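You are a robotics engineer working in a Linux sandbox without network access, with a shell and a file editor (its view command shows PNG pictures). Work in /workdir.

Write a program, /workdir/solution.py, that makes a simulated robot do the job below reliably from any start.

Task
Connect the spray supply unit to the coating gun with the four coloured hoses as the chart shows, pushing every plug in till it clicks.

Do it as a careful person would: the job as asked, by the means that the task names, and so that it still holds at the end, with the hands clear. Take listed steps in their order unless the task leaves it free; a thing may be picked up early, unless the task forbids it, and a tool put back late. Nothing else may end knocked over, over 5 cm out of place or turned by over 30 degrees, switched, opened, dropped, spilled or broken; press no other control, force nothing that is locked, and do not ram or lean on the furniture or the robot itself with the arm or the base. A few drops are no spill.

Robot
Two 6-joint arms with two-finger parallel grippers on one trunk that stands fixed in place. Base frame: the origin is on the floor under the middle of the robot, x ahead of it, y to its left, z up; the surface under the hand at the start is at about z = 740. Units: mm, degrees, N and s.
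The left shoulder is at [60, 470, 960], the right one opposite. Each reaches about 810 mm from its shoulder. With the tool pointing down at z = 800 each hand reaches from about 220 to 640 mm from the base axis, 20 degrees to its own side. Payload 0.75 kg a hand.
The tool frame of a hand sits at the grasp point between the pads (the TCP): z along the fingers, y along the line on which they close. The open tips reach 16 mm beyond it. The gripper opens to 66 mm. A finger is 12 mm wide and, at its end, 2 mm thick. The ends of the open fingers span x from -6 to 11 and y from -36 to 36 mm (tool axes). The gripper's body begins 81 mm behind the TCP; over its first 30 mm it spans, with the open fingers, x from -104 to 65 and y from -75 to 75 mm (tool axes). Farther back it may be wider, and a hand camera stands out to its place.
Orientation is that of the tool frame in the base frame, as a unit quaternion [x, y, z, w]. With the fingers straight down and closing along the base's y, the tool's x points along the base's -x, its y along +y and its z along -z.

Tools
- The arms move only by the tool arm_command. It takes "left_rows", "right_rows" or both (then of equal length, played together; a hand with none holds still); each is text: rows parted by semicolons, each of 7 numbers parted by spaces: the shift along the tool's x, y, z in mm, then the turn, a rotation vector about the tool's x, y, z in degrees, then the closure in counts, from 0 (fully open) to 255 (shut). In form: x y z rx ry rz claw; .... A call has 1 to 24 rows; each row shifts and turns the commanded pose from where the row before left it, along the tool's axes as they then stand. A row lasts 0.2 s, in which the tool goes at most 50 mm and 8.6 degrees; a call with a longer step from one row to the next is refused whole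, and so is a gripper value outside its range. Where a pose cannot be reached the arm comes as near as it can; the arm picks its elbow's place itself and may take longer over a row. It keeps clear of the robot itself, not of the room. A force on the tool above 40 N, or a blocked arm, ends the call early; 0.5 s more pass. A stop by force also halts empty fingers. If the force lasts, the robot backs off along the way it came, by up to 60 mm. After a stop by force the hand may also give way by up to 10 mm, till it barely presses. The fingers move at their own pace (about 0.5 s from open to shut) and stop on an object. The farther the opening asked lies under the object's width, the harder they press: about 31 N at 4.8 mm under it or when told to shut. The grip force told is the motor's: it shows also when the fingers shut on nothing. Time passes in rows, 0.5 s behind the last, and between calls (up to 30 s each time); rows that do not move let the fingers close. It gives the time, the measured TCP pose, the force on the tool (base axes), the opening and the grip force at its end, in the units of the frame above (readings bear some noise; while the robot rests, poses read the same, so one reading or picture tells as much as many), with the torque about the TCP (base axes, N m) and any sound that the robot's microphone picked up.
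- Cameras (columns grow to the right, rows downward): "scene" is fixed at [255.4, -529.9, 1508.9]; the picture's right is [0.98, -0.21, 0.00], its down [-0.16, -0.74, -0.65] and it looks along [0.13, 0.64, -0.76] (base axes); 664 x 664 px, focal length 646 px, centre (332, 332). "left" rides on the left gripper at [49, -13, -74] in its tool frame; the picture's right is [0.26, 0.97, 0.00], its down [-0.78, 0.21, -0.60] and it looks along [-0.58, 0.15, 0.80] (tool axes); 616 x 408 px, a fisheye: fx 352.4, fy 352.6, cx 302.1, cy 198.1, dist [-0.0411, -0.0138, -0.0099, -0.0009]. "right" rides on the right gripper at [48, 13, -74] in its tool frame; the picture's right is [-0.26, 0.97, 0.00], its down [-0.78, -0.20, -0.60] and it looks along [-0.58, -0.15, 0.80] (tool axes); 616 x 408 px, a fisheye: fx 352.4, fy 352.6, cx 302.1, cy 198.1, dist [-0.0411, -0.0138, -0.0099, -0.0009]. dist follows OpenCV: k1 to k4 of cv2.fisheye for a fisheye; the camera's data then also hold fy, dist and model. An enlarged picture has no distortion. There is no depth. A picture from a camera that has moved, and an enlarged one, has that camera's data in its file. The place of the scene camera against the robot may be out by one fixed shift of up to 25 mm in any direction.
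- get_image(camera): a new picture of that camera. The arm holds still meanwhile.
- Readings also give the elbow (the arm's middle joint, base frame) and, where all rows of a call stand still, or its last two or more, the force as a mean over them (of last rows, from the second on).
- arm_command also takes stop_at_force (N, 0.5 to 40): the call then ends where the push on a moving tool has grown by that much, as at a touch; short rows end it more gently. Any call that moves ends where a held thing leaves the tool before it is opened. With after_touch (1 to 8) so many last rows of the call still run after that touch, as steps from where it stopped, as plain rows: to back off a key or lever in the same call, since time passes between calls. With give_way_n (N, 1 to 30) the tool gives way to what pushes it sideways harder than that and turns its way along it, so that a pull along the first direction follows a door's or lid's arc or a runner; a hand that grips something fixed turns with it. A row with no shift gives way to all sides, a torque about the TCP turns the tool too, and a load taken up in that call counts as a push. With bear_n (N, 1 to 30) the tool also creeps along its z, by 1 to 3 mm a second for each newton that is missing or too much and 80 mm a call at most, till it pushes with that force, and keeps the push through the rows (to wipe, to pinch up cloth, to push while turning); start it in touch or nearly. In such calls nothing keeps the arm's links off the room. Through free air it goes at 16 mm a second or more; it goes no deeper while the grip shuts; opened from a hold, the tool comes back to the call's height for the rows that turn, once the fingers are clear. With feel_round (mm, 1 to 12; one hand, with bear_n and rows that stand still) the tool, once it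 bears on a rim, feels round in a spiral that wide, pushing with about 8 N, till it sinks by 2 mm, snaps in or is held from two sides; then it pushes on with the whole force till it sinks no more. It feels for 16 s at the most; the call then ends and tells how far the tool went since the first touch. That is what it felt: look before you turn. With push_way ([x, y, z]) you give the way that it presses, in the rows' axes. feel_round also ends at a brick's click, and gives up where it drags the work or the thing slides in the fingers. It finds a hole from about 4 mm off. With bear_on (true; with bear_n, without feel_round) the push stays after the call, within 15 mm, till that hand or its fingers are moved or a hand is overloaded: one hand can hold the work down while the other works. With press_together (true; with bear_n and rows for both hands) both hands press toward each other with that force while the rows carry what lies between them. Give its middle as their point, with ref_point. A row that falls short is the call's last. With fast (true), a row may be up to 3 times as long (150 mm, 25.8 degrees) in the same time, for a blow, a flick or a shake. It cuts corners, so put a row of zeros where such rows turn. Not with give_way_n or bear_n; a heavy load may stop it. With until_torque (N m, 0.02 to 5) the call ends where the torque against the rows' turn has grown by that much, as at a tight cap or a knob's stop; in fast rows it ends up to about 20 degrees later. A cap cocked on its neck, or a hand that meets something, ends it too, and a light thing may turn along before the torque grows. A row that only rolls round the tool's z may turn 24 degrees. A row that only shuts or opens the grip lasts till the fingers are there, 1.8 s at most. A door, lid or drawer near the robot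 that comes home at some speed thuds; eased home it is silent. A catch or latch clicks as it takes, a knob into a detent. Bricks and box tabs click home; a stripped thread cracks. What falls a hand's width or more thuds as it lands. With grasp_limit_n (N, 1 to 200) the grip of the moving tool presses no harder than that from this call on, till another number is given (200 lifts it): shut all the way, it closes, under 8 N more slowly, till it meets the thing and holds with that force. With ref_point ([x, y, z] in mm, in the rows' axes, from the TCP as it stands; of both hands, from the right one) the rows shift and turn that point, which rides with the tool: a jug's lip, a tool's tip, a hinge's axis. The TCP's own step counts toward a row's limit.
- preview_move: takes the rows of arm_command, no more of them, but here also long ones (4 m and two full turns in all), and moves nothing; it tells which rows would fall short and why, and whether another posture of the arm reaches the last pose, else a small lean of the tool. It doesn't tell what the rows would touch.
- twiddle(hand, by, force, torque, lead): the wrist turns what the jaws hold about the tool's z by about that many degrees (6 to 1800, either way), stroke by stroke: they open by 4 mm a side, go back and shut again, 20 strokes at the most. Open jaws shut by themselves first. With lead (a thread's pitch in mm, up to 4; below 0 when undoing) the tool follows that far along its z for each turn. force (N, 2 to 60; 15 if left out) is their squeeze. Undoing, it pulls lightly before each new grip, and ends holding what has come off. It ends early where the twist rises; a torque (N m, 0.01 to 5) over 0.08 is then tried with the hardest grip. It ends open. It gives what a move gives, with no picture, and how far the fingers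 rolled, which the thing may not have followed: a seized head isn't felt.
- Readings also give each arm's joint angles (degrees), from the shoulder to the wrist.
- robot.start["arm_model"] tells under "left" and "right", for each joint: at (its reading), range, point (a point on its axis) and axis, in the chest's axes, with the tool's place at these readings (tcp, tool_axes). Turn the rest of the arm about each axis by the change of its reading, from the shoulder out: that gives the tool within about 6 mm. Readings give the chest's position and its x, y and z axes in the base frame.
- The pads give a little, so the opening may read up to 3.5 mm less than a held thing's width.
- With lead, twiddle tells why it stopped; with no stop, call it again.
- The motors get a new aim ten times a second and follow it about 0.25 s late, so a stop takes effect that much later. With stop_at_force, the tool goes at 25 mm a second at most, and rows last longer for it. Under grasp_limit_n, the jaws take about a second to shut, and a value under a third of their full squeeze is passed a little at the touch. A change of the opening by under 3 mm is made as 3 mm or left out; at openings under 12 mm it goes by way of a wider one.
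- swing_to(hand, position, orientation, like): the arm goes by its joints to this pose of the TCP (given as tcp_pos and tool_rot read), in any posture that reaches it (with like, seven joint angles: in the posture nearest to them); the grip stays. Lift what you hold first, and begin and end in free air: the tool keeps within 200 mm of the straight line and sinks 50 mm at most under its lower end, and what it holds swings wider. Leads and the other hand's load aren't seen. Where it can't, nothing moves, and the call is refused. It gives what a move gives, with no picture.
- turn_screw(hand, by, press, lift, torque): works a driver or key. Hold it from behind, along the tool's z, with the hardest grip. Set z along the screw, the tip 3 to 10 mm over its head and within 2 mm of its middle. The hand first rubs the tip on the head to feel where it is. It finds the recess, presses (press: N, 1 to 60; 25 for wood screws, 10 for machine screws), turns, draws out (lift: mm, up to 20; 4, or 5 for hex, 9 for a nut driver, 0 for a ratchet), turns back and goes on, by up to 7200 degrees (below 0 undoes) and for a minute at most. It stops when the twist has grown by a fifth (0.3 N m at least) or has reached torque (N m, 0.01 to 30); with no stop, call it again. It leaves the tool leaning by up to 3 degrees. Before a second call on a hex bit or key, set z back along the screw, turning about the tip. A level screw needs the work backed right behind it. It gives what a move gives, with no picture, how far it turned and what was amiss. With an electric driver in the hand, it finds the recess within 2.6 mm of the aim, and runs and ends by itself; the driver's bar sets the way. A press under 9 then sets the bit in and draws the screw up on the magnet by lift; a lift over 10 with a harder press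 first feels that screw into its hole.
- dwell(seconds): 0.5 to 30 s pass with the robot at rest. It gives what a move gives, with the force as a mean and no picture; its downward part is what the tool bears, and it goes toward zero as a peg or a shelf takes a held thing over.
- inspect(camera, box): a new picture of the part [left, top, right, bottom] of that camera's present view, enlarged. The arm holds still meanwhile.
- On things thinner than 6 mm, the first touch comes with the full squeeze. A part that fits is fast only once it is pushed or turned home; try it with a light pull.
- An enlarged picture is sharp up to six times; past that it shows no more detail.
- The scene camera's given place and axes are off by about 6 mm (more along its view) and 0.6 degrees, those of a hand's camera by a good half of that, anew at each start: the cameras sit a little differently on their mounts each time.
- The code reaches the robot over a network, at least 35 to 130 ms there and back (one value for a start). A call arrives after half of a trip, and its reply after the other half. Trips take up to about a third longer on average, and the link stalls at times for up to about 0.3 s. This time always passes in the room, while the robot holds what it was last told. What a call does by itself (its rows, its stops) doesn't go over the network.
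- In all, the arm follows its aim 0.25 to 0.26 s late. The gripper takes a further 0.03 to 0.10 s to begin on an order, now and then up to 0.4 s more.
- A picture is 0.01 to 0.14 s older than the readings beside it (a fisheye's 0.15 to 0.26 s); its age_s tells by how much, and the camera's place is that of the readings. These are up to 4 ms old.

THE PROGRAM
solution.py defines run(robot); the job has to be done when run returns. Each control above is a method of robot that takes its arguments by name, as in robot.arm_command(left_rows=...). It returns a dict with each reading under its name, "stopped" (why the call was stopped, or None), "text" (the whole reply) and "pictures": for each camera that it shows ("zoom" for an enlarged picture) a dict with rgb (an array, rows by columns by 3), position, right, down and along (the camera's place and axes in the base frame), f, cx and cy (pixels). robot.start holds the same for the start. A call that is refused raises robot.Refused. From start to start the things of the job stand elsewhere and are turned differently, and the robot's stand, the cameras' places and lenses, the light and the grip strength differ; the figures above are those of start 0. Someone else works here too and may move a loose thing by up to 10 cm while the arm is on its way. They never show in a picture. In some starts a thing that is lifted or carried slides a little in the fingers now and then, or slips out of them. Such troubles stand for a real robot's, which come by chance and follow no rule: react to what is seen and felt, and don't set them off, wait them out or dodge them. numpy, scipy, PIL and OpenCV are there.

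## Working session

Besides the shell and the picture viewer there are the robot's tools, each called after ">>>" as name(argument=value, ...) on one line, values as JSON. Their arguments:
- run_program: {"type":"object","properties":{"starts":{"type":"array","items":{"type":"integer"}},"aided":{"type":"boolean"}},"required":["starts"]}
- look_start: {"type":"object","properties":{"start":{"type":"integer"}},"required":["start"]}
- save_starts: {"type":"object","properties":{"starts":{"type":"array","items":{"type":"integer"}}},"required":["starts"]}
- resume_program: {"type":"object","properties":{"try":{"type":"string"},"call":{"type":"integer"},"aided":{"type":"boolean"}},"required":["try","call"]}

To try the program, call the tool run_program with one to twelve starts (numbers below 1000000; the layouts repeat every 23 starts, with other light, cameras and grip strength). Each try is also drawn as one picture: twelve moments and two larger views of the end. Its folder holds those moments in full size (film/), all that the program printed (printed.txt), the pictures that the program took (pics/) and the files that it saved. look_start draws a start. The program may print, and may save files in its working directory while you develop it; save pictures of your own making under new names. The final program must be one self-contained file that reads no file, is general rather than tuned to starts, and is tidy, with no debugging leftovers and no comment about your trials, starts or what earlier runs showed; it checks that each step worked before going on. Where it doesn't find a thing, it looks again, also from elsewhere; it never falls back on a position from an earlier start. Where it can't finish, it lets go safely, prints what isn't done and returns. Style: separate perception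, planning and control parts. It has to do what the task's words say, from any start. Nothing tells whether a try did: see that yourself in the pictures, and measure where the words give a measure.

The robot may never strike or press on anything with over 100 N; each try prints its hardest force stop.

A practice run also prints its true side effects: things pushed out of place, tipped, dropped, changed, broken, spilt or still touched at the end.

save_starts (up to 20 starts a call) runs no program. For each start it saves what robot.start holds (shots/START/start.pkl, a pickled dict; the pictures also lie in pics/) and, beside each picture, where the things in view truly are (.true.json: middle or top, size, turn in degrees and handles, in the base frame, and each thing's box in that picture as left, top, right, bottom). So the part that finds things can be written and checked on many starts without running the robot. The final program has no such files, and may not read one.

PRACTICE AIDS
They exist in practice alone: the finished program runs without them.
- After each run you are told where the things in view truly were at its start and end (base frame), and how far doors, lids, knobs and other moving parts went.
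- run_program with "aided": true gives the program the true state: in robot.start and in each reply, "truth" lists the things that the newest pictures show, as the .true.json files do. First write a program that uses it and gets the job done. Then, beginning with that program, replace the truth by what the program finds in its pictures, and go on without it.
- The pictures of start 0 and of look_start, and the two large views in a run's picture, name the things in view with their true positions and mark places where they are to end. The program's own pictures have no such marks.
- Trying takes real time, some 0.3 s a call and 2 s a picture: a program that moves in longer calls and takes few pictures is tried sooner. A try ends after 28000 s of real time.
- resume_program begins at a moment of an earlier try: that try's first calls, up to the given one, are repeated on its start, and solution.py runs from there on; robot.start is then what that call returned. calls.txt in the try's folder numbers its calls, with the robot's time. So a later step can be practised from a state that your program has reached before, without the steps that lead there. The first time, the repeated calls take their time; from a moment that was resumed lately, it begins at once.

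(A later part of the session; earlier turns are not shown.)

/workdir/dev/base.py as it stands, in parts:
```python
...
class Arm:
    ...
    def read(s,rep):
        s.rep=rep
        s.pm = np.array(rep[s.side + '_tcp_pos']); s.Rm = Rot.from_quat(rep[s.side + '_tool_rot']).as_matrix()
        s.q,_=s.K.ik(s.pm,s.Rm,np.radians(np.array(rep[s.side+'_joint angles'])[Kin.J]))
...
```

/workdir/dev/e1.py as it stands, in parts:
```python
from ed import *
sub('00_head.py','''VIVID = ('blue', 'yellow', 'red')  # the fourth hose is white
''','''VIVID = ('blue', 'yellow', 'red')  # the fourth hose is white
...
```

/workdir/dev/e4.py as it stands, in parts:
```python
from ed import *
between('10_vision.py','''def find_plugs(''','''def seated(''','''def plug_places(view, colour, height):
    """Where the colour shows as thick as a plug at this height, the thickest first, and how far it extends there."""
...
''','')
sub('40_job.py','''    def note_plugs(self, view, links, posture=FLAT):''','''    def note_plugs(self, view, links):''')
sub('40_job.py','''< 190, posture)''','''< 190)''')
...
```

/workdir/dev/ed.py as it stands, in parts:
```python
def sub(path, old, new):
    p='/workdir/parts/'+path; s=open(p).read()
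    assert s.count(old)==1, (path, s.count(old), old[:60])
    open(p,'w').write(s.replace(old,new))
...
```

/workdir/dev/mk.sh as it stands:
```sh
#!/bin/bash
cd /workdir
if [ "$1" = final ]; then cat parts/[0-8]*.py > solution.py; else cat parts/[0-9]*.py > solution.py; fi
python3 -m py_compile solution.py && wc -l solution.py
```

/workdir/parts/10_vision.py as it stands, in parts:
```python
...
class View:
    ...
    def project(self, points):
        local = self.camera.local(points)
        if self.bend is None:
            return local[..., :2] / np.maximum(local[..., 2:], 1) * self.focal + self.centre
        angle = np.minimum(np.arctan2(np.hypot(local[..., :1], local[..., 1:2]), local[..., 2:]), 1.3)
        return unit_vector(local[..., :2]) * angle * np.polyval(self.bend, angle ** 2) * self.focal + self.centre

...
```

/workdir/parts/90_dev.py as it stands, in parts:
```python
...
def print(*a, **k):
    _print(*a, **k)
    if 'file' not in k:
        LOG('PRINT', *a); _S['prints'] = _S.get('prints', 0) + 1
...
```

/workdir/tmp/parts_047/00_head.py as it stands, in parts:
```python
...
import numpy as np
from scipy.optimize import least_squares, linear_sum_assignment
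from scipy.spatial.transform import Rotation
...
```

>>> run_program(starts=[1096,1104,1105,1106,1107,1108,1109,1110,1111,1112,1113,1118])

```text
start 1096: the program ran to its end; ended at 512 s after 321 calls; force stops 8, the hardest at 40 N; side effects: none; picture: runs/051_start1096/film.png
truly, at the start (base frame, mm): blue spray hose middle [475.0, -82.0, 744.0]; blue hose plug middle [454.0, 172.0, 747.0], turned -3.0 degrees; blue hose plug middle [512.0, -335.0, 747.0], turned -173.0 degrees; yellow spray hose middle [320.0, -52.0, 744.0]; yellow hose plug middle [291.0, 203.0, 747.0], turned 6.0 degrees; yellow hose plug middle [348.0, -308.0, 747.0], turned -174.0 degrees; red spray hose middle [486.0, 82.0, 745.0]; red hose plug middle [513.0, 337.0, 747.0], turned -5.0 degrees; red hose plug middle [424.0, -163.0, 748.0], turned 156.0 degrees; white spray hose middle [376.0, -32.0, 744.0]; white hose plug middle [347.0, 223.0, 747.0], turned 6.0 degrees; white hose plug middle [405.0, -287.0, 747.0], turned -174.0 degrees; brass basket nut middle [512.0, -470.0, 746.0], turned 90.0 degrees
truly, at the end (base frame, mm): blue spray hose middle [389.0, 44.0, 764.0]; blue hose plug middle [493.0, 213.0, 789.0], turned -89.0 degrees; blue hose plug middle [494.0, -122.0, 790.0], turned -92.0 degrees; yellow spray hose middle [377.0, 56.0, 768.0]; yellow hose plug middle [493.0, 169.0, 790.0], turned -91.0 degrees; yellow hose plug middle [494.0, -31.0, 790.0], turned -87.0 degrees; red spray hose middle [387.0, 1.0, 765.0]; red hose plug middle [494.0, 122.0, 790.0], turned -90.0 degrees; red hose plug middle [493.0, -168.0, 790.0], turned -94.0 degrees; white spray hose middle [365.0, 10.0, 766.0]; white hose plug middle [493.0, 76.0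, 790.0], turned -90.0 degrees; white hose plug middle [494.0, -77.0, 790.0], turned -89.0 degrees; basket top plate middle [402.0, -550.0, 752.0], turned -90.0 degrees; brass basket nut middle [512.0, -525.0, 746.0], turned 90.0 degrees; brass basket nut middle [512.0, -470.0, 746.0], turned 90.0 degrees; brass basket nut middle [512.0, -580.0, 746.0], turned 90.0 degrees
real 963 s from 03:10:28, sim 512 s, 321 calls {'arm_command': array([189. , 545.2]), 'get_image': array([ 45. , 128.6]), 'inspect': array([ 54. , 134.1]), 'preview_move': array([15. , 14.7]), 'swing_to': array([18. , 20.7])}

start 1104: the program ran to its end; ended at 535 s after 345 calls; force stops 6, the hardest at 40 N; side effects: none; picture: runs/051_start1104/film.png
truly, at the start (base frame, mm): blue spray hose middle [459.0, 17.0, 744.0]; blue hose plug middle [479.0, 273.0, 747.0], turned -5.0 degrees; blue hose plug middle [439.0, -239.0, 747.0], turned 176.0 degrees; yellow spray hose middle [299.0, 88.0, 744.0]; yellow hose plug middle [302.0, 345.0, 747.0], turned -1.0 degrees; yellow hose plug middle [296.0, -169.0, 747.0], turned 179.0 degrees; red spray hose middle [431.0, 92.0, 744.0]; red hose plug middle [444.0, 348.0, 747.0], turned 2.0 degrees; red hose plug middle [408.0, -164.0, 747.0], turned 177.0 degrees; white spray hose middle [401.0, 160.0, 746.0]; white hose plug middle [369.0, 415.0, 748.0], turned -178.0 degrees; white hose plug middle [468.0, -86.0, 748.0], turned 19.0 degrees
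truly, at the end (base frame, mm): blue spray hose middle [391.0, 143.0, 763.0]; blue hose plug middle [493.0, 314.0, 790.0], turned -89.0 degrees; blue hose plug middle [493.0, -22.0, 789.0], turned -91.0 degrees; yellow spray hose middle [374.0, 146.0, 768.0]; yellow hose plug middle [493.0, 268.0, 790.0], turned -89.0 degrees; yellow hose plug middle [494.0, 69.0, 790.0], turned -89.0 degrees; red spray hose middle [386.0, 97.0, 766.0]; red hose plug middle [494.0, 222.0, 790.0], turned -89.0 degrees; red hose plug middle [494.0, -68.0, 790.0], turned -91.0 degrees; white spray hose middle [365.0, 107.0, 766.0]; white hose plug middle [494.0, 176.0, 790.0], turned -90.0 degrees; white hose plug middle [493.0, 23.0, 789.0], turned -90.0 degrees; basket top plate middle [402.0, -450.0, 752.0], turned -90.0 degrees; basket frame middle [492.0, -620.0, 788.0], turned -90.0 degrees; brass basket nut middle [512.0, -480.0, 746.0], turned 90.0 degrees; brass basket nut middle [512.0, -425.0, 746.0], turned 90.0 degrees
real 1033 s from 03:11:14, sim 535 s, 345 calls {'arm_command': array([198. , 582.5]), 'get_image': array([ 48. , 137.3]), 'inspect': array([ 58. , 137.5]), 'preview_move': array([19. , 18.8]), 'swing_to': array([22. , 23.5])}

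start 1105: the program ran to its end; ended at 484 s after 314 calls; force stops 7, the hardest at 40 N; side effects: none; picture: runs/051_start1105/film.png
truly, at the start (base frame, mm): blue spray hose middle [452.0, -99.0, 744.0]; blue hose plug middle [433.0, 157.0, 747.0], turned 4.0 degrees; blue hose plug middle [471.0, -355.0, 747.0], turned -175.0 degrees; yellow spray hose middle [298.0, 50.0, 744.0]; yellow hose plug middle [294.0, 307.0, 747.0], turned 1.0 degrees; yellow hose plug middle [301.0, -206.0, 747.0], turned -179.0 degrees; red spray hose middle [469.0, 6.0, 744.0]; red hose plug middle [458.0, 262.0, 747.0], turned 2.0 degrees; red hose plug middle [481.0, -251.0, 747.0], turned -177.0 degrees; white spray hose middle [353.0, -9.0, 744.0]; white hose plug middle [343.0, 248.0, 747.0], turned 2.0 degrees; white hose plug middle [363.0, -265.0, 747.0], turned -178.0 degrees
truly, at the end (base frame, mm): blue spray hose middle [390.0, 47.0, 765.0]; blue hose plug middle [493.0, 213.0, 790.0], turned -87.0 degrees; blue hose plug middle [494.0, -123.0, 790.0], turned -91.0 degrees; yellow spray hose middle [373.0, 42.0, 767.0]; yellow hose plug middle [494.0, 168.0, 790.0], turned -89.0 degrees; yellow hose plug middle [494.0, -31.0, 790.0], turned -88.0 degrees; red spray hose middle [386.0, -3.0, 766.0]; red hose plug middle [494.0, 122.0, 790.0], turned -90.0 degrees; white spray hose middle [365.0, 3.0, 766.0]; white hose plug middle [494.0, 76.0, 790.0], turned -90.0 degrees; white hose plug middle [493.0, -77.0, 790.0], turned -89.0 degrees; basket top plate middle [402.0, -550.0, 752.0], turned -90.0 degrees; brass basket nut middle [512.0, -525.0, 746.0], turned 90.0 degrees; brass basket nut middle [512.0, -470.0, 746.0],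 turned 90.0 degrees; brass basket nut middle [512.0, -580.0, 746.0], turned 90.0 degrees; basket hanger rod middle [587.0, -550.0, 790.0], turned 90.0 degrees
real 932 s from 03:09:47, sim 484 s, 314 calls {'arm_command': array([177. , 512.9]), 'get_image': array([ 43. , 123.6]), 'inspect': array([ 56., 133.]), 'preview_move': array([18., 18.]), 'swing_to': array([20. , 22.8])}

start 1106: the program ran to its end; ended at 495 s after 307 calls; force stops 8, the hardest at 40 N; side effects: none; picture: runs/051_start1106/film.png
truly, at the start (base frame, mm): blue spray hose middle [400.0, 44.0, 746.0]; blue hose plug middle [404.0, 300.0, 747.0], turned 0.0 degrees; blue hose plug middle [413.0, -213.0, 747.0], turned -172.0 degrees; yellow spray hose middle [253.0, 8.0, 744.0]; yellow hose plug middle [261.0, 265.0, 747.0], turned -2.0 degrees; yellow hose plug middle [246.0, -248.0, 747.0], turned 178.0 degrees; red spray hose middle [425.0, -63.0, 744.0]; red hose plug middle [375.0, 188.0, 747.0], turned 9.0 degrees; red hose plug middle [482.0, -314.0, 747.0], turned -164.0 degrees; white spray hose middle [288.0, 138.0, 744.0]; white hose plug middle [295.0, 395.0, 747.0], turned -1.0 degrees; white hose plug middle [282.0, -119.0, 747.0], turned 179.0 degrees; brass basket nut middle [462.0, -420.0, 746.0], turned 90.0 degrees; hose chart middle [679.0, 51.0, 885.0], turned -90.0 degrees
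truly, at the end (base frame, mm): blue spray hose middle [341.0, 96.0, 768.0]; blue hose plug middle [444.0, 264.0, 790.0], turned 90.0 degrees; blue hose plug middle [443.0, -72.0, 790.0], turned 88.0 degrees; yellow spray hose middle [324.0, 88.0, 768.0]; yellow hose plug middle [444.0, 218.0, 790.0], turned -89.0 degrees; yellow hose plug middle [444.0, 19.0, 790.0], turned -89.0 degrees; red spray hose middle [333.0, 40.0, 766.0]; red hose plug middle [444.0, 172.0, 790.0], turned -90.0 degrees; red hose plug middle [444.0, -119.0, 790.0], turned -91.0 degrees; white spray hose middle [315.0, 56.0, 766.0]; white hose plug middle [444.0, 126.0, 790.0], turned -90.0 degrees; white hose plug middle [444.0, -27.0, 790.0], turned -90.0 degrees; basket top plate middle [352.0, -500.0, 752.0], turned -90.0 degrees; brass basket nut middle [462.0, -530.0, 746.0], turned 90.0 degrees; brass basket nut middle [462.0, -475.0, 746.0], turned 90.0 degrees; brass basket nut middle [462.0, -420.0, 746.0], turned 90.0 degrees
real 965 s from 03:09:43, sim 495 s, 307 calls {'arm_command': array([176. , 536.9]), 'get_image': array([ 42., 126.]), 'inspect': array([ 54. , 143.8]), 'preview_move': array([17. , 17.6]), 'swing_to': array([18. , 23.6])}

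start 1107: the program ran to its end; ended at 457 s after 281 calls; force stops 6, the hardest at 40 N; side effects: none; picture: runs/051_start1107/film.png
truly, at the start (base frame, mm): blue spray hose middle [353.0, 1.0, 747.0]; blue hose plug middle [385.0, 256.0, 748.0], turned -7.0 degrees; blue hose plug middle [344.0, -256.0, 748.0], turned -177.0 degrees; yellow spray hose middle [351.0, 8.0, 746.0]; yellow hose plug middle [292.0, 257.0, 747.0], turned 10.0 degrees; yellow hose plug middle [425.0, -237.0, 748.0], turned -163.0 degrees; red spray hose middle [459.0, 102.0, 744.0]; red hose plug middle [406.0, 353.0, 747.0], turned 12.0 degrees; red hose plug middle [512.0, -149.0, 747.0], turned -168.0 degrees; white spray hose middle [358.0, 72.0, 746.0]; white hose plug middle [334.0, 328.0, 747.0], turned 6.0 degrees; white hose plug middle [361.0, -183.0, 748.0], turned 175.0 degrees; brass basket nut middle [512.0, -370.0, 746.0], turned 90.0 degrees
truly, at the end (base frame, mm): blue spray hose middle [391.0, 142.0, 772.0]; blue hose plug middle [493.0, 313.0, 790.0], turned -86.0 degrees; blue hose plug middle [494.0, -23.0, 790.0], turned -91.0 degrees; yellow spray hose middle [374.0, 141.0, 765.0]; yellow hose plug middle [493.0, 267.0, 790.0], turned -87.0 degrees; yellow hose plug middle [494.0, 69.0, 790.0], turned -89.0 degrees; red spray hose middle [384.0, 97.0, 767.0]; red hose plug middle [494.0, 222.0, 790.0], turned -90.0 degrees; red hose plug middle [494.0, -69.0, 790.0], turned -90.0 degrees; white spray hose middle [365.0, 99.0, 765.0]; white hose plug middle [494.0, 176.0, 790.0], turned -91.0 degrees; white hose plug middle [493.0, 23.0, 789.0], turned -86.0 degrees; basket top plate middle [402.0, -450.0, 752.0], turned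 -90.0 degrees; basket frame middle [492.0, -620.0, 788.0], turned -90.0 degrees; brass basket nut middle [512.0, -480.0, 746.0], turned 90.0 degrees; brass basket nut middle [512.0, -425.0, 746.0], turned 90.0 degrees
real 924 s from 03:10:31, sim 457 s, 281 calls {'arm_command': array([157. , 515.7]), 'get_image': array([ 38. , 114.9]), 'inspect': array([ 53. , 146.6]), 'preview_move': array([16. , 16.6]), 'swing_to': array([17., 22.])}

start 1108: the program ran to its end; ended at 515 s after 332 calls; force stops 9, the hardest at 40 N; side effects: none; picture: runs/051_start1108/film.png
truly, at the start (base frame, mm): blue spray hose middle [484.0, 142.0, 748.0]; blue hose plug middle [447.0, 396.0, 748.0], turned -164.0 degrees; blue hose plug middle [493.0, -114.0, 747.0], turned -2.0 degrees; yellow spray hose middle [301.0, 146.0, 744.0]; yellow hose plug middle [306.0, 402.0, 747.0], turned -1.0 degrees; yellow hose plug middle [296.0, -111.0, 747.0], turned 179.0 degrees; red spray hose middle [402.0, 58.0, 744.0]; red hose plug middle [413.0, 315.0, 747.0], turned -2.0 degrees; red hose plug middle [391.0, -198.0, 747.0], turned 178.0 degrees; white spray hose middle [450.0, 237.0, 744.0]; white hose plug middle [482.0, 492.0, 747.0], turned -7.0 degrees; white hose plug middle [432.0, -19.0, 747.0], turned -179.0 degrees; brass basket nut middle [512.0, -320.0, 746.0], turned 90.0 degrees; hose chart middle [718.0, 224.0, 885.0], turned -97.0 degrees
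truly, at the end (base frame, mm): blue spray hose middle [395.0, 191.0, 767.0]; blue hose plug middle [494.0, 364.0, 790.0], turned -88.0 degrees; blue hose plug middle [493.0, 28.0, 790.0], turned 87.0 degrees; yellow spray hose middle [376.0, 201.0, 768.0]; yellow hose plug middle [493.0, 318.0, 790.0], turned -90.0 degrees; yellow hose plug middle [494.0, 118.0, 790.0], turned -88.0 degrees; red spray hose middle [383.0, 147.0, 767.0]; red hose plug middle [494.0, 272.0, 790.0], turned -90.0 degrees; red hose plug middle [493.0, -18.0, 790.0], turned -93.0 degrees; white spray hose middle [366.0, 162.0, 767.0]; white hose plug middle [493.0, 226.0, 790.0], turned -91.0 degrees; white hose plug middle [494.0, 73.0, 790.0], turned -89.0 degrees; basket top plate middle [402.0, -400.0, 752.0], turned -90.0 degrees; basket frame middle [492.0, -570.0, 788.0], turned -90.0 degrees; glass basket tube middle [422.0, -723.0, 787.0], turned -90.0 degrees; brass basket nut middle [512.0, -430.0, 746.0], turned 90.0 degrees
real 989 s from 03:11:19, sim 515 s, 332 calls {'arm_command': array([190. , 547.8]), 'get_image': array([ 46. , 128.1]), 'inspect': array([ 60. , 143.2]), 'preview_move': array([16. , 15.6]), 'swing_to': array([20. , 21.6])}

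start 1109: the program ran to its end; ended at 526 s after 333 calls; force stops 9, the hardest at 40 N; side effects: none; picture: runs/051_start1109/film.png
truly, at the start (base frame, mm): blue spray hose middle [334.0, 65.0, 744.0]; blue hose plug middle [355.0, 321.0, 747.0], turned -1.0 degrees; blue hose plug middle [289.0, -187.0, 747.0], turned 167.0 degrees; yellow spray hose middle [240.0, 134.0, 744.0]; yellow hose plug middle [244.0, 391.0, 747.0], turned -1.0 degrees; yellow hose plug middle [236.0, -123.0, 747.0], turned 179.0 degrees; red spray hose middle [410.0, 226.0, 747.0]; red hose plug middle [446.0, 480.0, 748.0], turned 1.0 degrees; red hose plug middle [338.0, -21.0, 748.0], turned 168.0 degrees; white spray hose middle [412.0, 143.0, 744.0]; white hose plug middle [399.0, 399.0, 747.0], turned 3.0 degrees; white hose plug middle [426.0, -113.0, 747.0], turned -177.0 degrees
truly, at the end (base frame, mm): blue spray hose middle [341.0, 186.0, 764.0]; blue hose plug middle [443.0, 363.0, 790.0], turned -88.0 degrees; blue hose plug middle [443.0, 28.0, 790.0], turned -92.0 degrees; yellow spray hose middle [317.0, 209.0, 765.0]; yellow hose plug middle [443.0, 318.0, 790.0], turned -89.0 degrees; yellow hose plug middle [444.0, 119.0, 790.0], turned -90.0 degrees; red spray hose middle [358.0, 163.0, 768.0]; red hose plug middle [443.0, 273.0, 790.0], turned -93.0 degrees; red hose plug middle [444.0, -18.0, 790.0], turned 87.0 degrees; white spray hose middle [314.0, 155.0, 768.0]; white hose plug middle [444.0, 226.0, 790.0], turned -91.0 degrees; white hose plug middle [444.0, 73.0, 790.0], turned -89.0 degrees; basket top plate middle [352.0, -400.0, 752.0], turned -90.0 degrees; basket frame middle [442.0, -570.0, 788.0], turned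 -90.0 degrees; glass basket tube middle [372.0, -723.0, 787.0], turned -90.0 degrees; brass basket nut middle [462.0, -430.0, 746.0], turned 90.0 degrees
real 1001 s from 03:09:45, sim 526 s, 333 calls {'arm_command': array([194. , 577.2]), 'get_image': array([ 46. , 123.8]), 'inspect': array([ 56. , 136.4]), 'preview_move': array([17. , 17.7]), 'swing_to': array([20. , 23.1])}

start 1110: the program ran to its end; ended at 503 s after 310 calls; force stops 6, the hardest at 40 N; side effects: none; picture: runs/051_start1110/film.png
truly, at the start (base frame, mm): blue spray hose middle [412.0, 41.0, 744.0]; blue hose plug middle [393.0, 297.0, 747.0], turned 4.0 degrees; blue hose plug middle [431.0, -215.0, 747.0], turned -176.0 degrees; yellow spray hose middle [228.0, 93.0, 744.0]; yellow hose plug middle [227.0, 350.0, 747.0], turned 0.0 degrees; yellow hose plug middle [229.0, -164.0, 747.0], turned -180.0 degrees; red spray hose middle [379.0, 172.0, 744.0]; red hose plug middle [373.0, 429.0, 747.0], turned 1.0 degrees; red hose plug middle [384.0, -85.0, 747.0], turned -179.0 degrees; white spray hose middle [270.0, 158.0, 744.0]; white hose plug middle [265.0, 415.0, 747.0], turned 1.0 degrees; white hose plug middle [275.0, -99.0, 747.0], turned -179.0 degrees
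truly, at the end (base frame, mm): blue spray hose middle [339.0, 144.0, 764.0]; blue hose plug middle [444.0, 313.0, 790.0], turned -89.0 degrees; blue hose plug middle [443.0, -22.0, 790.0], turned -92.0 degrees; yellow spray hose middle [325.0, 149.0, 772.0]; yellow hose plug middle [444.0, 268.0, 790.0], turned -90.0 degrees; yellow hose plug middle [444.0, 69.0, 790.0], turned -89.0 degrees; red spray hose middle [335.0, 97.0, 767.0]; red hose plug middle [443.0, 222.0, 790.0], turned -88.0 degrees; red hose plug middle [443.0, -68.0, 790.0], turned -94.0 degrees; white spray hose middle [316.0, 111.0, 767.0]; white hose plug middle [444.0, 176.0, 790.0], turned -90.0 degrees; white hose plug middle [444.0, 23.0, 790.0], turned -89.0 degrees; basket top plate middle [352.0, -450.0, 752.0], turned -90.0 degrees; basket frame middle [442.0, -620.0, 788.0], turned -90.0 degrees; brass basket nut middle [462.0, -480.0, 746.0], turned 90.0 degrees; brass basket nut middle [462.0, -425.0, 746.0], turned 90.0 degrees
real 945 s from 03:11:13, sim 503 s, 310 calls {'arm_command': array([175. , 505.9]), 'get_image': array([ 45., 137.]), 'inspect': array([ 55., 137.]), 'preview_move': array([17. , 16.9]), 'swing_to': array([18. , 24.1])}

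start 1111: the program ran to its end; ended at 515 s after 319 calls; force stops 6, the hardest at 40 N; side effects: none; picture: runs/051_start1111/film.png
truly, at the start (base frame, mm): blue spray hose middle [396.0, -4.0, 744.0]; blue hose plug middle [336.0, 246.0, 747.0], turned 13.0 degrees; blue hose plug middle [454.0, -254.0, 747.0], turned -168.0 degrees; yellow spray hose middle [246.0, 45.0, 744.0]; yellow hose plug middle [233.0, 301.0, 747.0], turned 3.0 degrees; yellow hose plug middle [258.0, -212.0, 747.0], turned -177.0 degrees; red spray hose middle [437.0, 102.0, 745.0]; red hose plug middle [429.0, 359.0, 747.0], turned 6.0 degrees; red hose plug middle [418.0, -153.0, 748.0], turned 171.0 degrees; white spray hose middle [304.0, 45.0, 744.0]; white hose plug middle [291.0, 301.0, 747.0], turned 3.0 degrees; white hose plug middle [316.0, -212.0, 747.0], turned -177.0 degrees
truly, at the end (base frame, mm): blue spray hose middle [342.0, 86.0, 764.0]; blue hose plug middle [443.0, 263.0, 790.0], turned -86.0 degrees; blue hose plug middle [443.0, -73.0, 790.0], turned -90.0 degrees; yellow spray hose middle [317.0, 103.0, 768.0]; yellow hose plug middle [443.0, 217.0, 790.0], turned -88.0 degrees; yellow hose plug middle [444.0, 19.0, 790.0], turned -89.0 degrees; red spray hose middle [346.0, 57.0, 768.0]; red hose plug middle [443.0, 173.0, 790.0], turned -94.0 degrees; red hose plug middle [444.0, -119.0, 790.0], turned -90.0 degrees; white spray hose middle [315.0, 59.0, 768.0]; white hose plug middle [443.0, 126.0, 789.0], turned -90.0 degrees; white hose plug middle [444.0, -27.0, 790.0], turned -90.0 degrees; basket top plate middle [352.0, -500.0, 752.0], turned -90.0 degrees; brass basket nut middle [462.0, -475.0, 746.0],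 turned 90.0 degrees; brass basket nut middle [462.0, -530.0, 746.0], turned 90.0 degrees; brass basket nut middle [462.0, -420.0, 746.0], turned 90.0 degrees
real 1014 s from 03:11:20, sim 515 s, 319 calls {'arm_command': array([184. , 599.8]), 'get_image': array([ 41. , 117.5]), 'inspect': array([ 60. , 133.1]), 'preview_move': array([15. , 16.4]), 'swing_to': array([19. , 22.3])}

start 1112: the program ran to its end; ended at 544 s after 352 calls; force stops 5, the hardest at 40 N; side effects: none; picture: runs/051_start1112/film.png
truly, at the start (base frame, mm): blue spray hose middle [320.0, -45.0, 744.0]; blue hose plug middle [313.0, 211.0, 747.0], turned 4.0 degrees; blue hose plug middle [321.0, -302.0, 747.0], turned -179.0 degrees; yellow spray hose middle [294.0, 122.0, 744.0]; yellow hose plug middle [297.0, 379.0, 747.0], turned 0.0 degrees; yellow hose plug middle [297.0, -135.0, 747.0], turned -178.0 degrees; red spray hose middle [489.0, 28.0, 744.0]; red hose plug middle [474.0, 285.0, 747.0], turned 3.0 degrees; red hose plug middle [503.0, -228.0, 747.0], turned -177.0 degrees; white spray hose middle [357.0, 40.0, 744.0]; white hose plug middle [329.0, 292.0, 747.0], turned 1.0 degrees; white hose plug middle [446.0, -197.0, 747.0], turned -148.0 degrees
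truly, at the end (base frame, mm): blue spray hose middle [389.0, 100.0, 771.0]; blue hose plug middle [494.0, 263.0, 790.0], turned -88.0 degrees; blue hose plug middle [493.0, -72.0, 790.0], turned -92.0 degrees; yellow spray hose middle [372.0, 127.0, 762.0]; yellow hose plug middle [493.0, 217.0, 790.0], turned -88.0 degrees; yellow hose plug middle [493.0, 19.0, 789.0], turned -88.0 degrees; red spray hose middle [380.0, 35.0, 769.0]; red hose plug middle [494.0, 172.0, 790.0], turned -90.0 degrees; red hose plug middle [494.0, -119.0, 790.0], turned -90.0 degrees; white spray hose middle [364.0, 57.0, 769.0]; white hose plug middle [494.0, 126.0, 790.0], turned -90.0 degrees; white hose plug middle [494.0, -27.0, 790.0], turned -89.0 degrees; basket top plate middle [402.0, -500.0, 752.0], turned -90.0 degrees; brass basket nut middle [512.0, -475.0, 746.0], turned 90.0 degrees; brass basket nut middle [512.0, -530.0, 746.0], turned 90.0 degrees; brass basket nut middle [512.0, -420.0, 746.0], turned 90.0 degrees
real 1005 s from 03:10:26, sim 544 s, 352 calls {'arm_command': array([199. , 559.9]), 'get_image': array([ 47. , 132.3]), 'inspect': array([ 62. , 139.6]), 'preview_move': array([22., 21.]), 'swing_to': array([22. , 24.8])}

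start 1113: the program ran to its end; ended at 519 s after 322 calls; force stops 5, the hardest at 40 N; side effects: none; picture: runs/051_start1113/film.png
truly, at the start (base frame, mm): blue spray hose middle [410.0, 154.0, 744.0]; blue hose plug middle [402.0, 409.0, 747.0], turned -1.0 degrees; blue hose plug middle [442.0, -101.0, 747.0], turned -172.0 degrees; yellow spray hose middle [242.0, -1.0, 744.0]; yellow hose plug middle [236.0, 256.0, 747.0], turned 1.0 degrees; yellow hose plug middle [248.0, -257.0, 747.0], turned -179.0 degrees; red spray hose middle [384.0, 81.0, 744.0]; red hose plug middle [387.0, 338.0, 747.0], turned 0.0 degrees; red hose plug middle [366.0, -174.0, 747.0], turned 172.0 degrees; white spray hose middle [292.0, 96.0, 744.0]; white hose plug middle [308.0, 352.0, 747.0], turned -4.0 degrees; white hose plug middle [277.0, -161.0, 747.0], turned 176.0 degrees; hose chart middle [687.0, 83.0, 885.0], turned -99.0 degrees
truly, at the end (base frame, mm): blue spray hose middle [343.0, 100.0, 763.0]; blue hose plug middle [444.0, 264.0, 790.0], turned -90.0 degrees; blue hose plug middle [444.0, -73.0, 790.0], turned -90.0 degrees; yellow spray hose middle [326.0, 89.0, 770.0]; yellow hose plug middle [444.0, 218.0, 790.0], turned -90.0 degrees; yellow hose plug middle [444.0, 19.0, 790.0], turned -89.0 degrees; red spray hose middle [332.0, 41.0, 766.0]; red hose plug middle [444.0, 172.0, 790.0], turned -90.0 degrees; red hose plug middle [444.0, -119.0, 790.0], turned -90.0 degrees; white spray hose middle [315.0, 57.0, 766.0]; white hose plug middle [444.0, 126.0, 790.0], turned -90.0 degrees; white hose plug middle [443.0, -27.0, 789.0], turned -91.0 degrees; basket top plate middle [352.0, -500.0, 752.0], turned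 -90.0 degrees; brass basket nut middle [462.0, -475.0, 746.0], turned 90.0 degrees; brass basket nut middle [462.0, -530.0, 746.0], turned 90.0 degrees; basket hanger rod middle [537.0, -500.0, 790.0], turned 90.0 degrees
blue hose to socket 3 of the gun unit: the plug lies badly in the fingers
real 1013 s from 03:09:47, sim 519 s, 322 calls {'arm_command': array([185. , 592.2]), 'get_image': array([ 42. , 118.1]), 'inspect': array([ 57. , 142.1]), 'preview_move': array([18. , 20.3]), 'swing_to': array([20. , 22.2])}

start 1118: the program ran to its end; ended at 454 s after 290 calls; force stops 7, the hardest at 40 N; side effects: none; picture: runs/051_start1118/film.png
truly, at the start (base frame, mm): blue spray hose middle [388.0, 94.0, 747.0]; blue hose plug middle [403.0, 349.0, 748.0], turned -1.0 degrees; blue hose plug middle [374.0, -160.0, 747.0], turned -178.0 degrees; yellow spray hose middle [278.0, 41.0, 744.0]; yellow hose plug middle [255.0, 297.0, 747.0], turned 5.0 degrees; yellow hose plug middle [302.0, -214.0, 747.0], turned -175.0 degrees; red spray hose middle [390.0, 172.0, 745.0]; red hose plug middle [398.0, 428.0, 747.0], turned -3.0 degrees; red hose plug middle [366.0, -82.0, 748.0], turned 167.0 degrees; white spray hose middle [294.0, 126.0, 744.0]; white hose plug middle [279.0, 382.0, 747.0], turned 3.0 degrees; white hose plug middle [309.0, -131.0, 747.0], turned -177.0 degrees; basket hanger rod middle [537.0, -400.0, 790.0], turned 90.0 degrees; basket frame middle [442.0, -570.0, 788.0], turned -90.0 degrees; brass basket nut middle [462.0, -430.0, 746.0], turned 90.0 degrees; basket top plate middle [352.0, -400.0, 752.0], turned -90.0 degrees
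truly, at the end (base frame, mm): blue spray hose middle [349.0, 193.0, 769.0]; blue hose plug middle [444.0, 363.0, 790.0], turned -88.0 degrees; blue hose plug middle [443.0, 26.0, 790.0], turned -87.0 degrees; yellow spray hose middle [332.0, 220.0, 773.0]; yellow hose plug middle [444.0, 318.0, 790.0], turned -91.0 degrees; yellow hose plug middle [444.0, 119.0, 790.0], turned -89.0 degrees; red spray hose middle [347.0, 162.0, 767.0]; red hose plug middle [444.0, 272.0, 790.0], turned -91.0 degrees; red hose plug middle [443.0, -17.0, 789.0], turned -95.0 degrees; white spray hose middle [315.0, 162.0, 766.0]; white hose plug middle [444.0, 226.0, 790.0], turned -90.0 degrees; white hose plug middle [443.0, 74.0, 789.0], turned -88.0 degrees; basket top plate middle [352.0, -400.0, 752.0], turned -90.0 degrees; basket frame middle [442.0, -570.0, 788.0], turned -90.0 degrees; glass basket tube middle [372.0, -723.0, 787.0], turned -90.0 degrees; brass basket nut middle [462.0, -430.0, 746.0], turned 90.0 degrees
real 921 s from 03:10:25, sim 454 s, 290 calls {'arm_command': array([166. , 532.1]), 'get_image': array([ 38. , 112.8]), 'inspect': array([ 53. , 131.2]), 'preview_move': array([15. , 14.3]), 'swing_to': array([18. , 21.8])}
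```

```bash
cd /workdir/dev; cat > marg.py <<'E'
import re,glob,sys,numpy as np,collections as C
np.set_printoptions(suppress=True,precision=2,linewidth=200)
st=C.defaultdict(list)
for f in sorted(sum((glob.glob(f'/workdir/runs/{p}*/log.txt') for p in sys.argv[1:]),[])):
    run=f.split('/')[-2]; L=open(f).read()
    if ' mount ' not in L: continue
    for u in ('supply','gun'): st['row looks'].append((len(re.findall(' row '+u,L)),run))
    st['chart looks'].append((L.count(' fields '),run))
    for m in re.findall(r' column \{.*\} \[(.*)\]',L):
        s=np.sort(np.array(m.split(','),float).reshape(3,4)); st['-chart best'].append((-s[:,-1].min(),run)); st['-chart margin'].append((-round((s[:,-1]-s[:,-2]).min(),2),run))
    for side in ('left','right'):
        b=re.findall(r' bench .* %s .* off \[(.*?)\] \[(.*?)\]'%side,L)
        st['-calib views'].append((-len(b),run)); st['tool shift'].append((round(np.linalg.norm(np.array(b[-1][1].split(),float)),1),run))
    st['tries'].append((max(int(x) for x in re.findall(r'CONNECT .* unit (\d+)',L)),run))
    for seg in L.split('PUSH socket')[1:]:
        seg=seg.split('grip 2')[0]; st['pushes'].append((seg.count(' push '),run))
    for m in re.findall(r'PUSH socket .* sup ([\d.]+) vs bench \[(.*?)\]',L):
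        st['-ring support'].append((-float(m[0]),run)); st['ring vs bench yz'].append((np.abs(np.array(m[1].split(),float)[1:]).max(),run))
    st['pops'].append((L.count('pop'),run)); st['thuds'].append((L.count('thud'),run))
    for p in re.findall(r'PRINT (?:.*unit: )?(.*)',L): st['PRINT '+re.sub(r'\d+','N',p)[:60]].append((1,run))
for k,v in st.items():
    if k.startswith('PRINT'): print(k,len(v),sorted({r for _,r in v})[:8])
    else:
        v.sort(reverse=True); print(k,'n',len(v),'median',v[len(v)//2][0],[(float(a),b[:3]+'/'+b[9:]) for a,b in v[:5]])
E
python marg.py 042 043 044 047 050 051; echo; python marg.py 051 | head -3
```

```text
row looks n 144 median 2 [(3.0, '051/1110'), (3.0, '051/1109'), (3.0, '051/1108'), (3.0, '050/1096'), (3.0, '050/1095')]
chart looks n 72 median 2 [(7.0, '043/1049'), (7.0, '043/1047'), (6.0, '050/1096'), (6.0, '050/1095'), (6.0, '050/1093')]
-chart best n 144 median -0.94 [(-0.75, '051/1105'), (-0.8, '044/1060'), (-0.81, '042/1044'), (-0.82, '051/1113'), (-0.82, '042/1037')]
-chart margin n 144 median -0.2 [(-0.12, '051/1105'), (-0.16, '050/1123'), (-0.16, '044/1054'), (-0.16, '043/1050'), (-0.17, '051/1111')]
-calib views n 144 median -4 [(-3.0, '051/1118'), (-3.0, '051/1109'), (-3.0, '051/1108'), (-3.0, '050/1097'), (-3.0, '050/1095')]
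tool shift n 144 median 0.8 [(7.6, '050/1096'), (1.8, '051/1108'), (1.8, '050/1123'), (1.8, '044/1054'), (1.7, '043/1054')]
tries n 72 median 2 [(7.0, '044/1054'), (7.0, '043/1054'), (4.0, '050/1096'), (4.0, '047/1100'), (3.0, '050/1101')]
pushes n 589 median 1 [(9.0, '042/1037'), (8.0, '050/1101'), (8.0, '044/1064'), (8.0, '042/1043'), (8.0, '042/1042')]
-ring support n 589 median -0.76 [(-0.42, '043/1054'), (-0.56, '042/1037'), (-0.57, '044/1060'), (-0.57, '042/1039'), (-0.58, '047/1085')]
ring vs bench yz n 589 median 1.9 [(7.4, '042/1041'), (7.4, '042/1041'), (7.1, '042/1041'), (6.3, '044/1064'), (6.0, '044/1064')]
pops n 72 median 0 [(1.0, '044/1062'), (1.0, '042/1039'), (0.0, '051/1118'), (0.0, '051/1113'), (0.0, '051/1112')]
thuds n 72 median 0 [(0.0, '051/1118'), (0.0, '051/1113'), (0.0, '051/1112'), (0.0, '051/1111'), (0.0, '051/1110')]
PRINT the fingers are N mm apart, so they do not hold the plug 16 ['042_start1035', '044_start1062', '047_start1100', '050_start1096']
PRINT the plug lies badly in the fingers 11 ['042_start1035', '042_start1043', '042_start1044', '043_start1056', '044_start1062', '044_start1067', '047_start1090', '050_start1097']
PRINT the left arm did not get to its place 4 ['042_start1039', '044_start1062']
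PRINT the right arm did not get to its place 1 ['042_start1039']
PRINT the plug is no longer home 5 ['042_start1039', '043_start1056', '044_start1062', '050_start1095']
PRINT the right arm was stopped: stopped in row N (right hand): th 2 ['042_start1044', '047_start1090']
PRINT the plug cannot be seen from close by 1 ['043_start1047']
PRINT the plug was not found 12 ['043_start1054', '044_start1054']
PRINT the plug has moved too far in the fingers 1 ['050_start1096']

row looks n 24 median 2 [(3.0, '051/1110'), (3.0, '051/1109'), (3.0, '051/1108'), (2.0, '051/1118'), (2.0, '051/1118')]
chart looks n 12 median 2 [(4.0, '051/1110'), (3.0, '051/1108'), (3.0, '051/1096'), (2.0, '051/1118'), (2.0, '051/1113')]
-chart best n 24 median -0.96 [(-0.75, '051/1105'), (-0.82, '051/1113'), (-0.83, '051/1108'), (-0.83, '051/1106'), (-0.87, '051/1111')]
```

```bash
cd /workdir; cp -r parts tmp/parts_051; dev/mk.sh final; python - <<'E'
import ast,re,collections
src=open('/workdir/solution.py').read(); t=ast.parse(src)
words=collections.Counter(n.id if isinstance(n,ast.Name) else n.attr for n in ast.walk(t) if isinstance(n,(ast.Name,ast.Attribute)) and isinstance(n.ctx,ast.Load))
defs=set()
for n in ast.walk(t):
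    if isinstance(n,(ast.FunctionDef,ast.ClassDef)): defs.add(n.name)
    elif isinstance(n,ast.Name) and isinstance(n.ctx,ast.Store): defs.add(n.id)
    elif isinstance(n,ast.Attribute) and isinstance(n.ctx,ast.Store): defs.add(n.attr)
    elif isinstance(n,ast.alias): defs.add(n.asname or n.name)
print('unused',sorted(d for d in defs if not words[d]))
for f in ast.walk(t):
    if isinstance(f,ast.FunctionDef):
        loads={n.id for n in ast.walk(f) if isinstance(n,ast.Name) and isinstance(n.ctx,ast.Load)}
        st={n.id for n in ast.walk(f) if isinstance(n,ast.Name) and isinstance(n.ctx,ast.Store)}|{a.arg for a in f.args.args}
        if st-loads-{'_','self'}: print(f.name,st-loads-{'_','self'})
print('long',[i+1 for i,l in enumerate(src.split('\n')) if len(l)>120])
print(re.findall(r'.*(?:open\(|pickle|truth|start \d|trial|earlier|debug).*',src))
E
grep -n "print(" solution.py
```

```text
1930 solution.py
unused ['_', '__init__', '__matmul__', '__str__', 'linear_sum_assignment', 'run']
long []
['            trials = prior.varied(change + np.vstack([np.zeros(6), 0.01 * np.eye(6)]))', '            misses = ((view.project(trials.place(outline[:, :3])) - targets) * normals).sum(-1) / noise']
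1467:            print(f'On the way to a picture, {setback}')
1885:                print(f'{link}: {setback}')
1902:            print(f'{link}: the plug is no longer home')
1924:        print(f'Given up: {setback}')
1930:            print(f'Not done: {link}')
```

```bash
cd /workdir/dev; python - <<'E'
from ed import *
sub('00_head.py','from scipy.optimize import least_squares, linear_sum_assignment','from scipy.optimize import least_squares')
sub('40_job.py',"print(f'Given up: {setback}')","print(f'The job is not done: {setback}')")
sub('10_vision.py',"            trials = prior.varied","            nudged = prior.varied")
sub('10_vision.py',"view.project(trials.place","view.project(nudged.place")
E
cd ..; dev/mk.sh
```

```text
2086 solution.py
```

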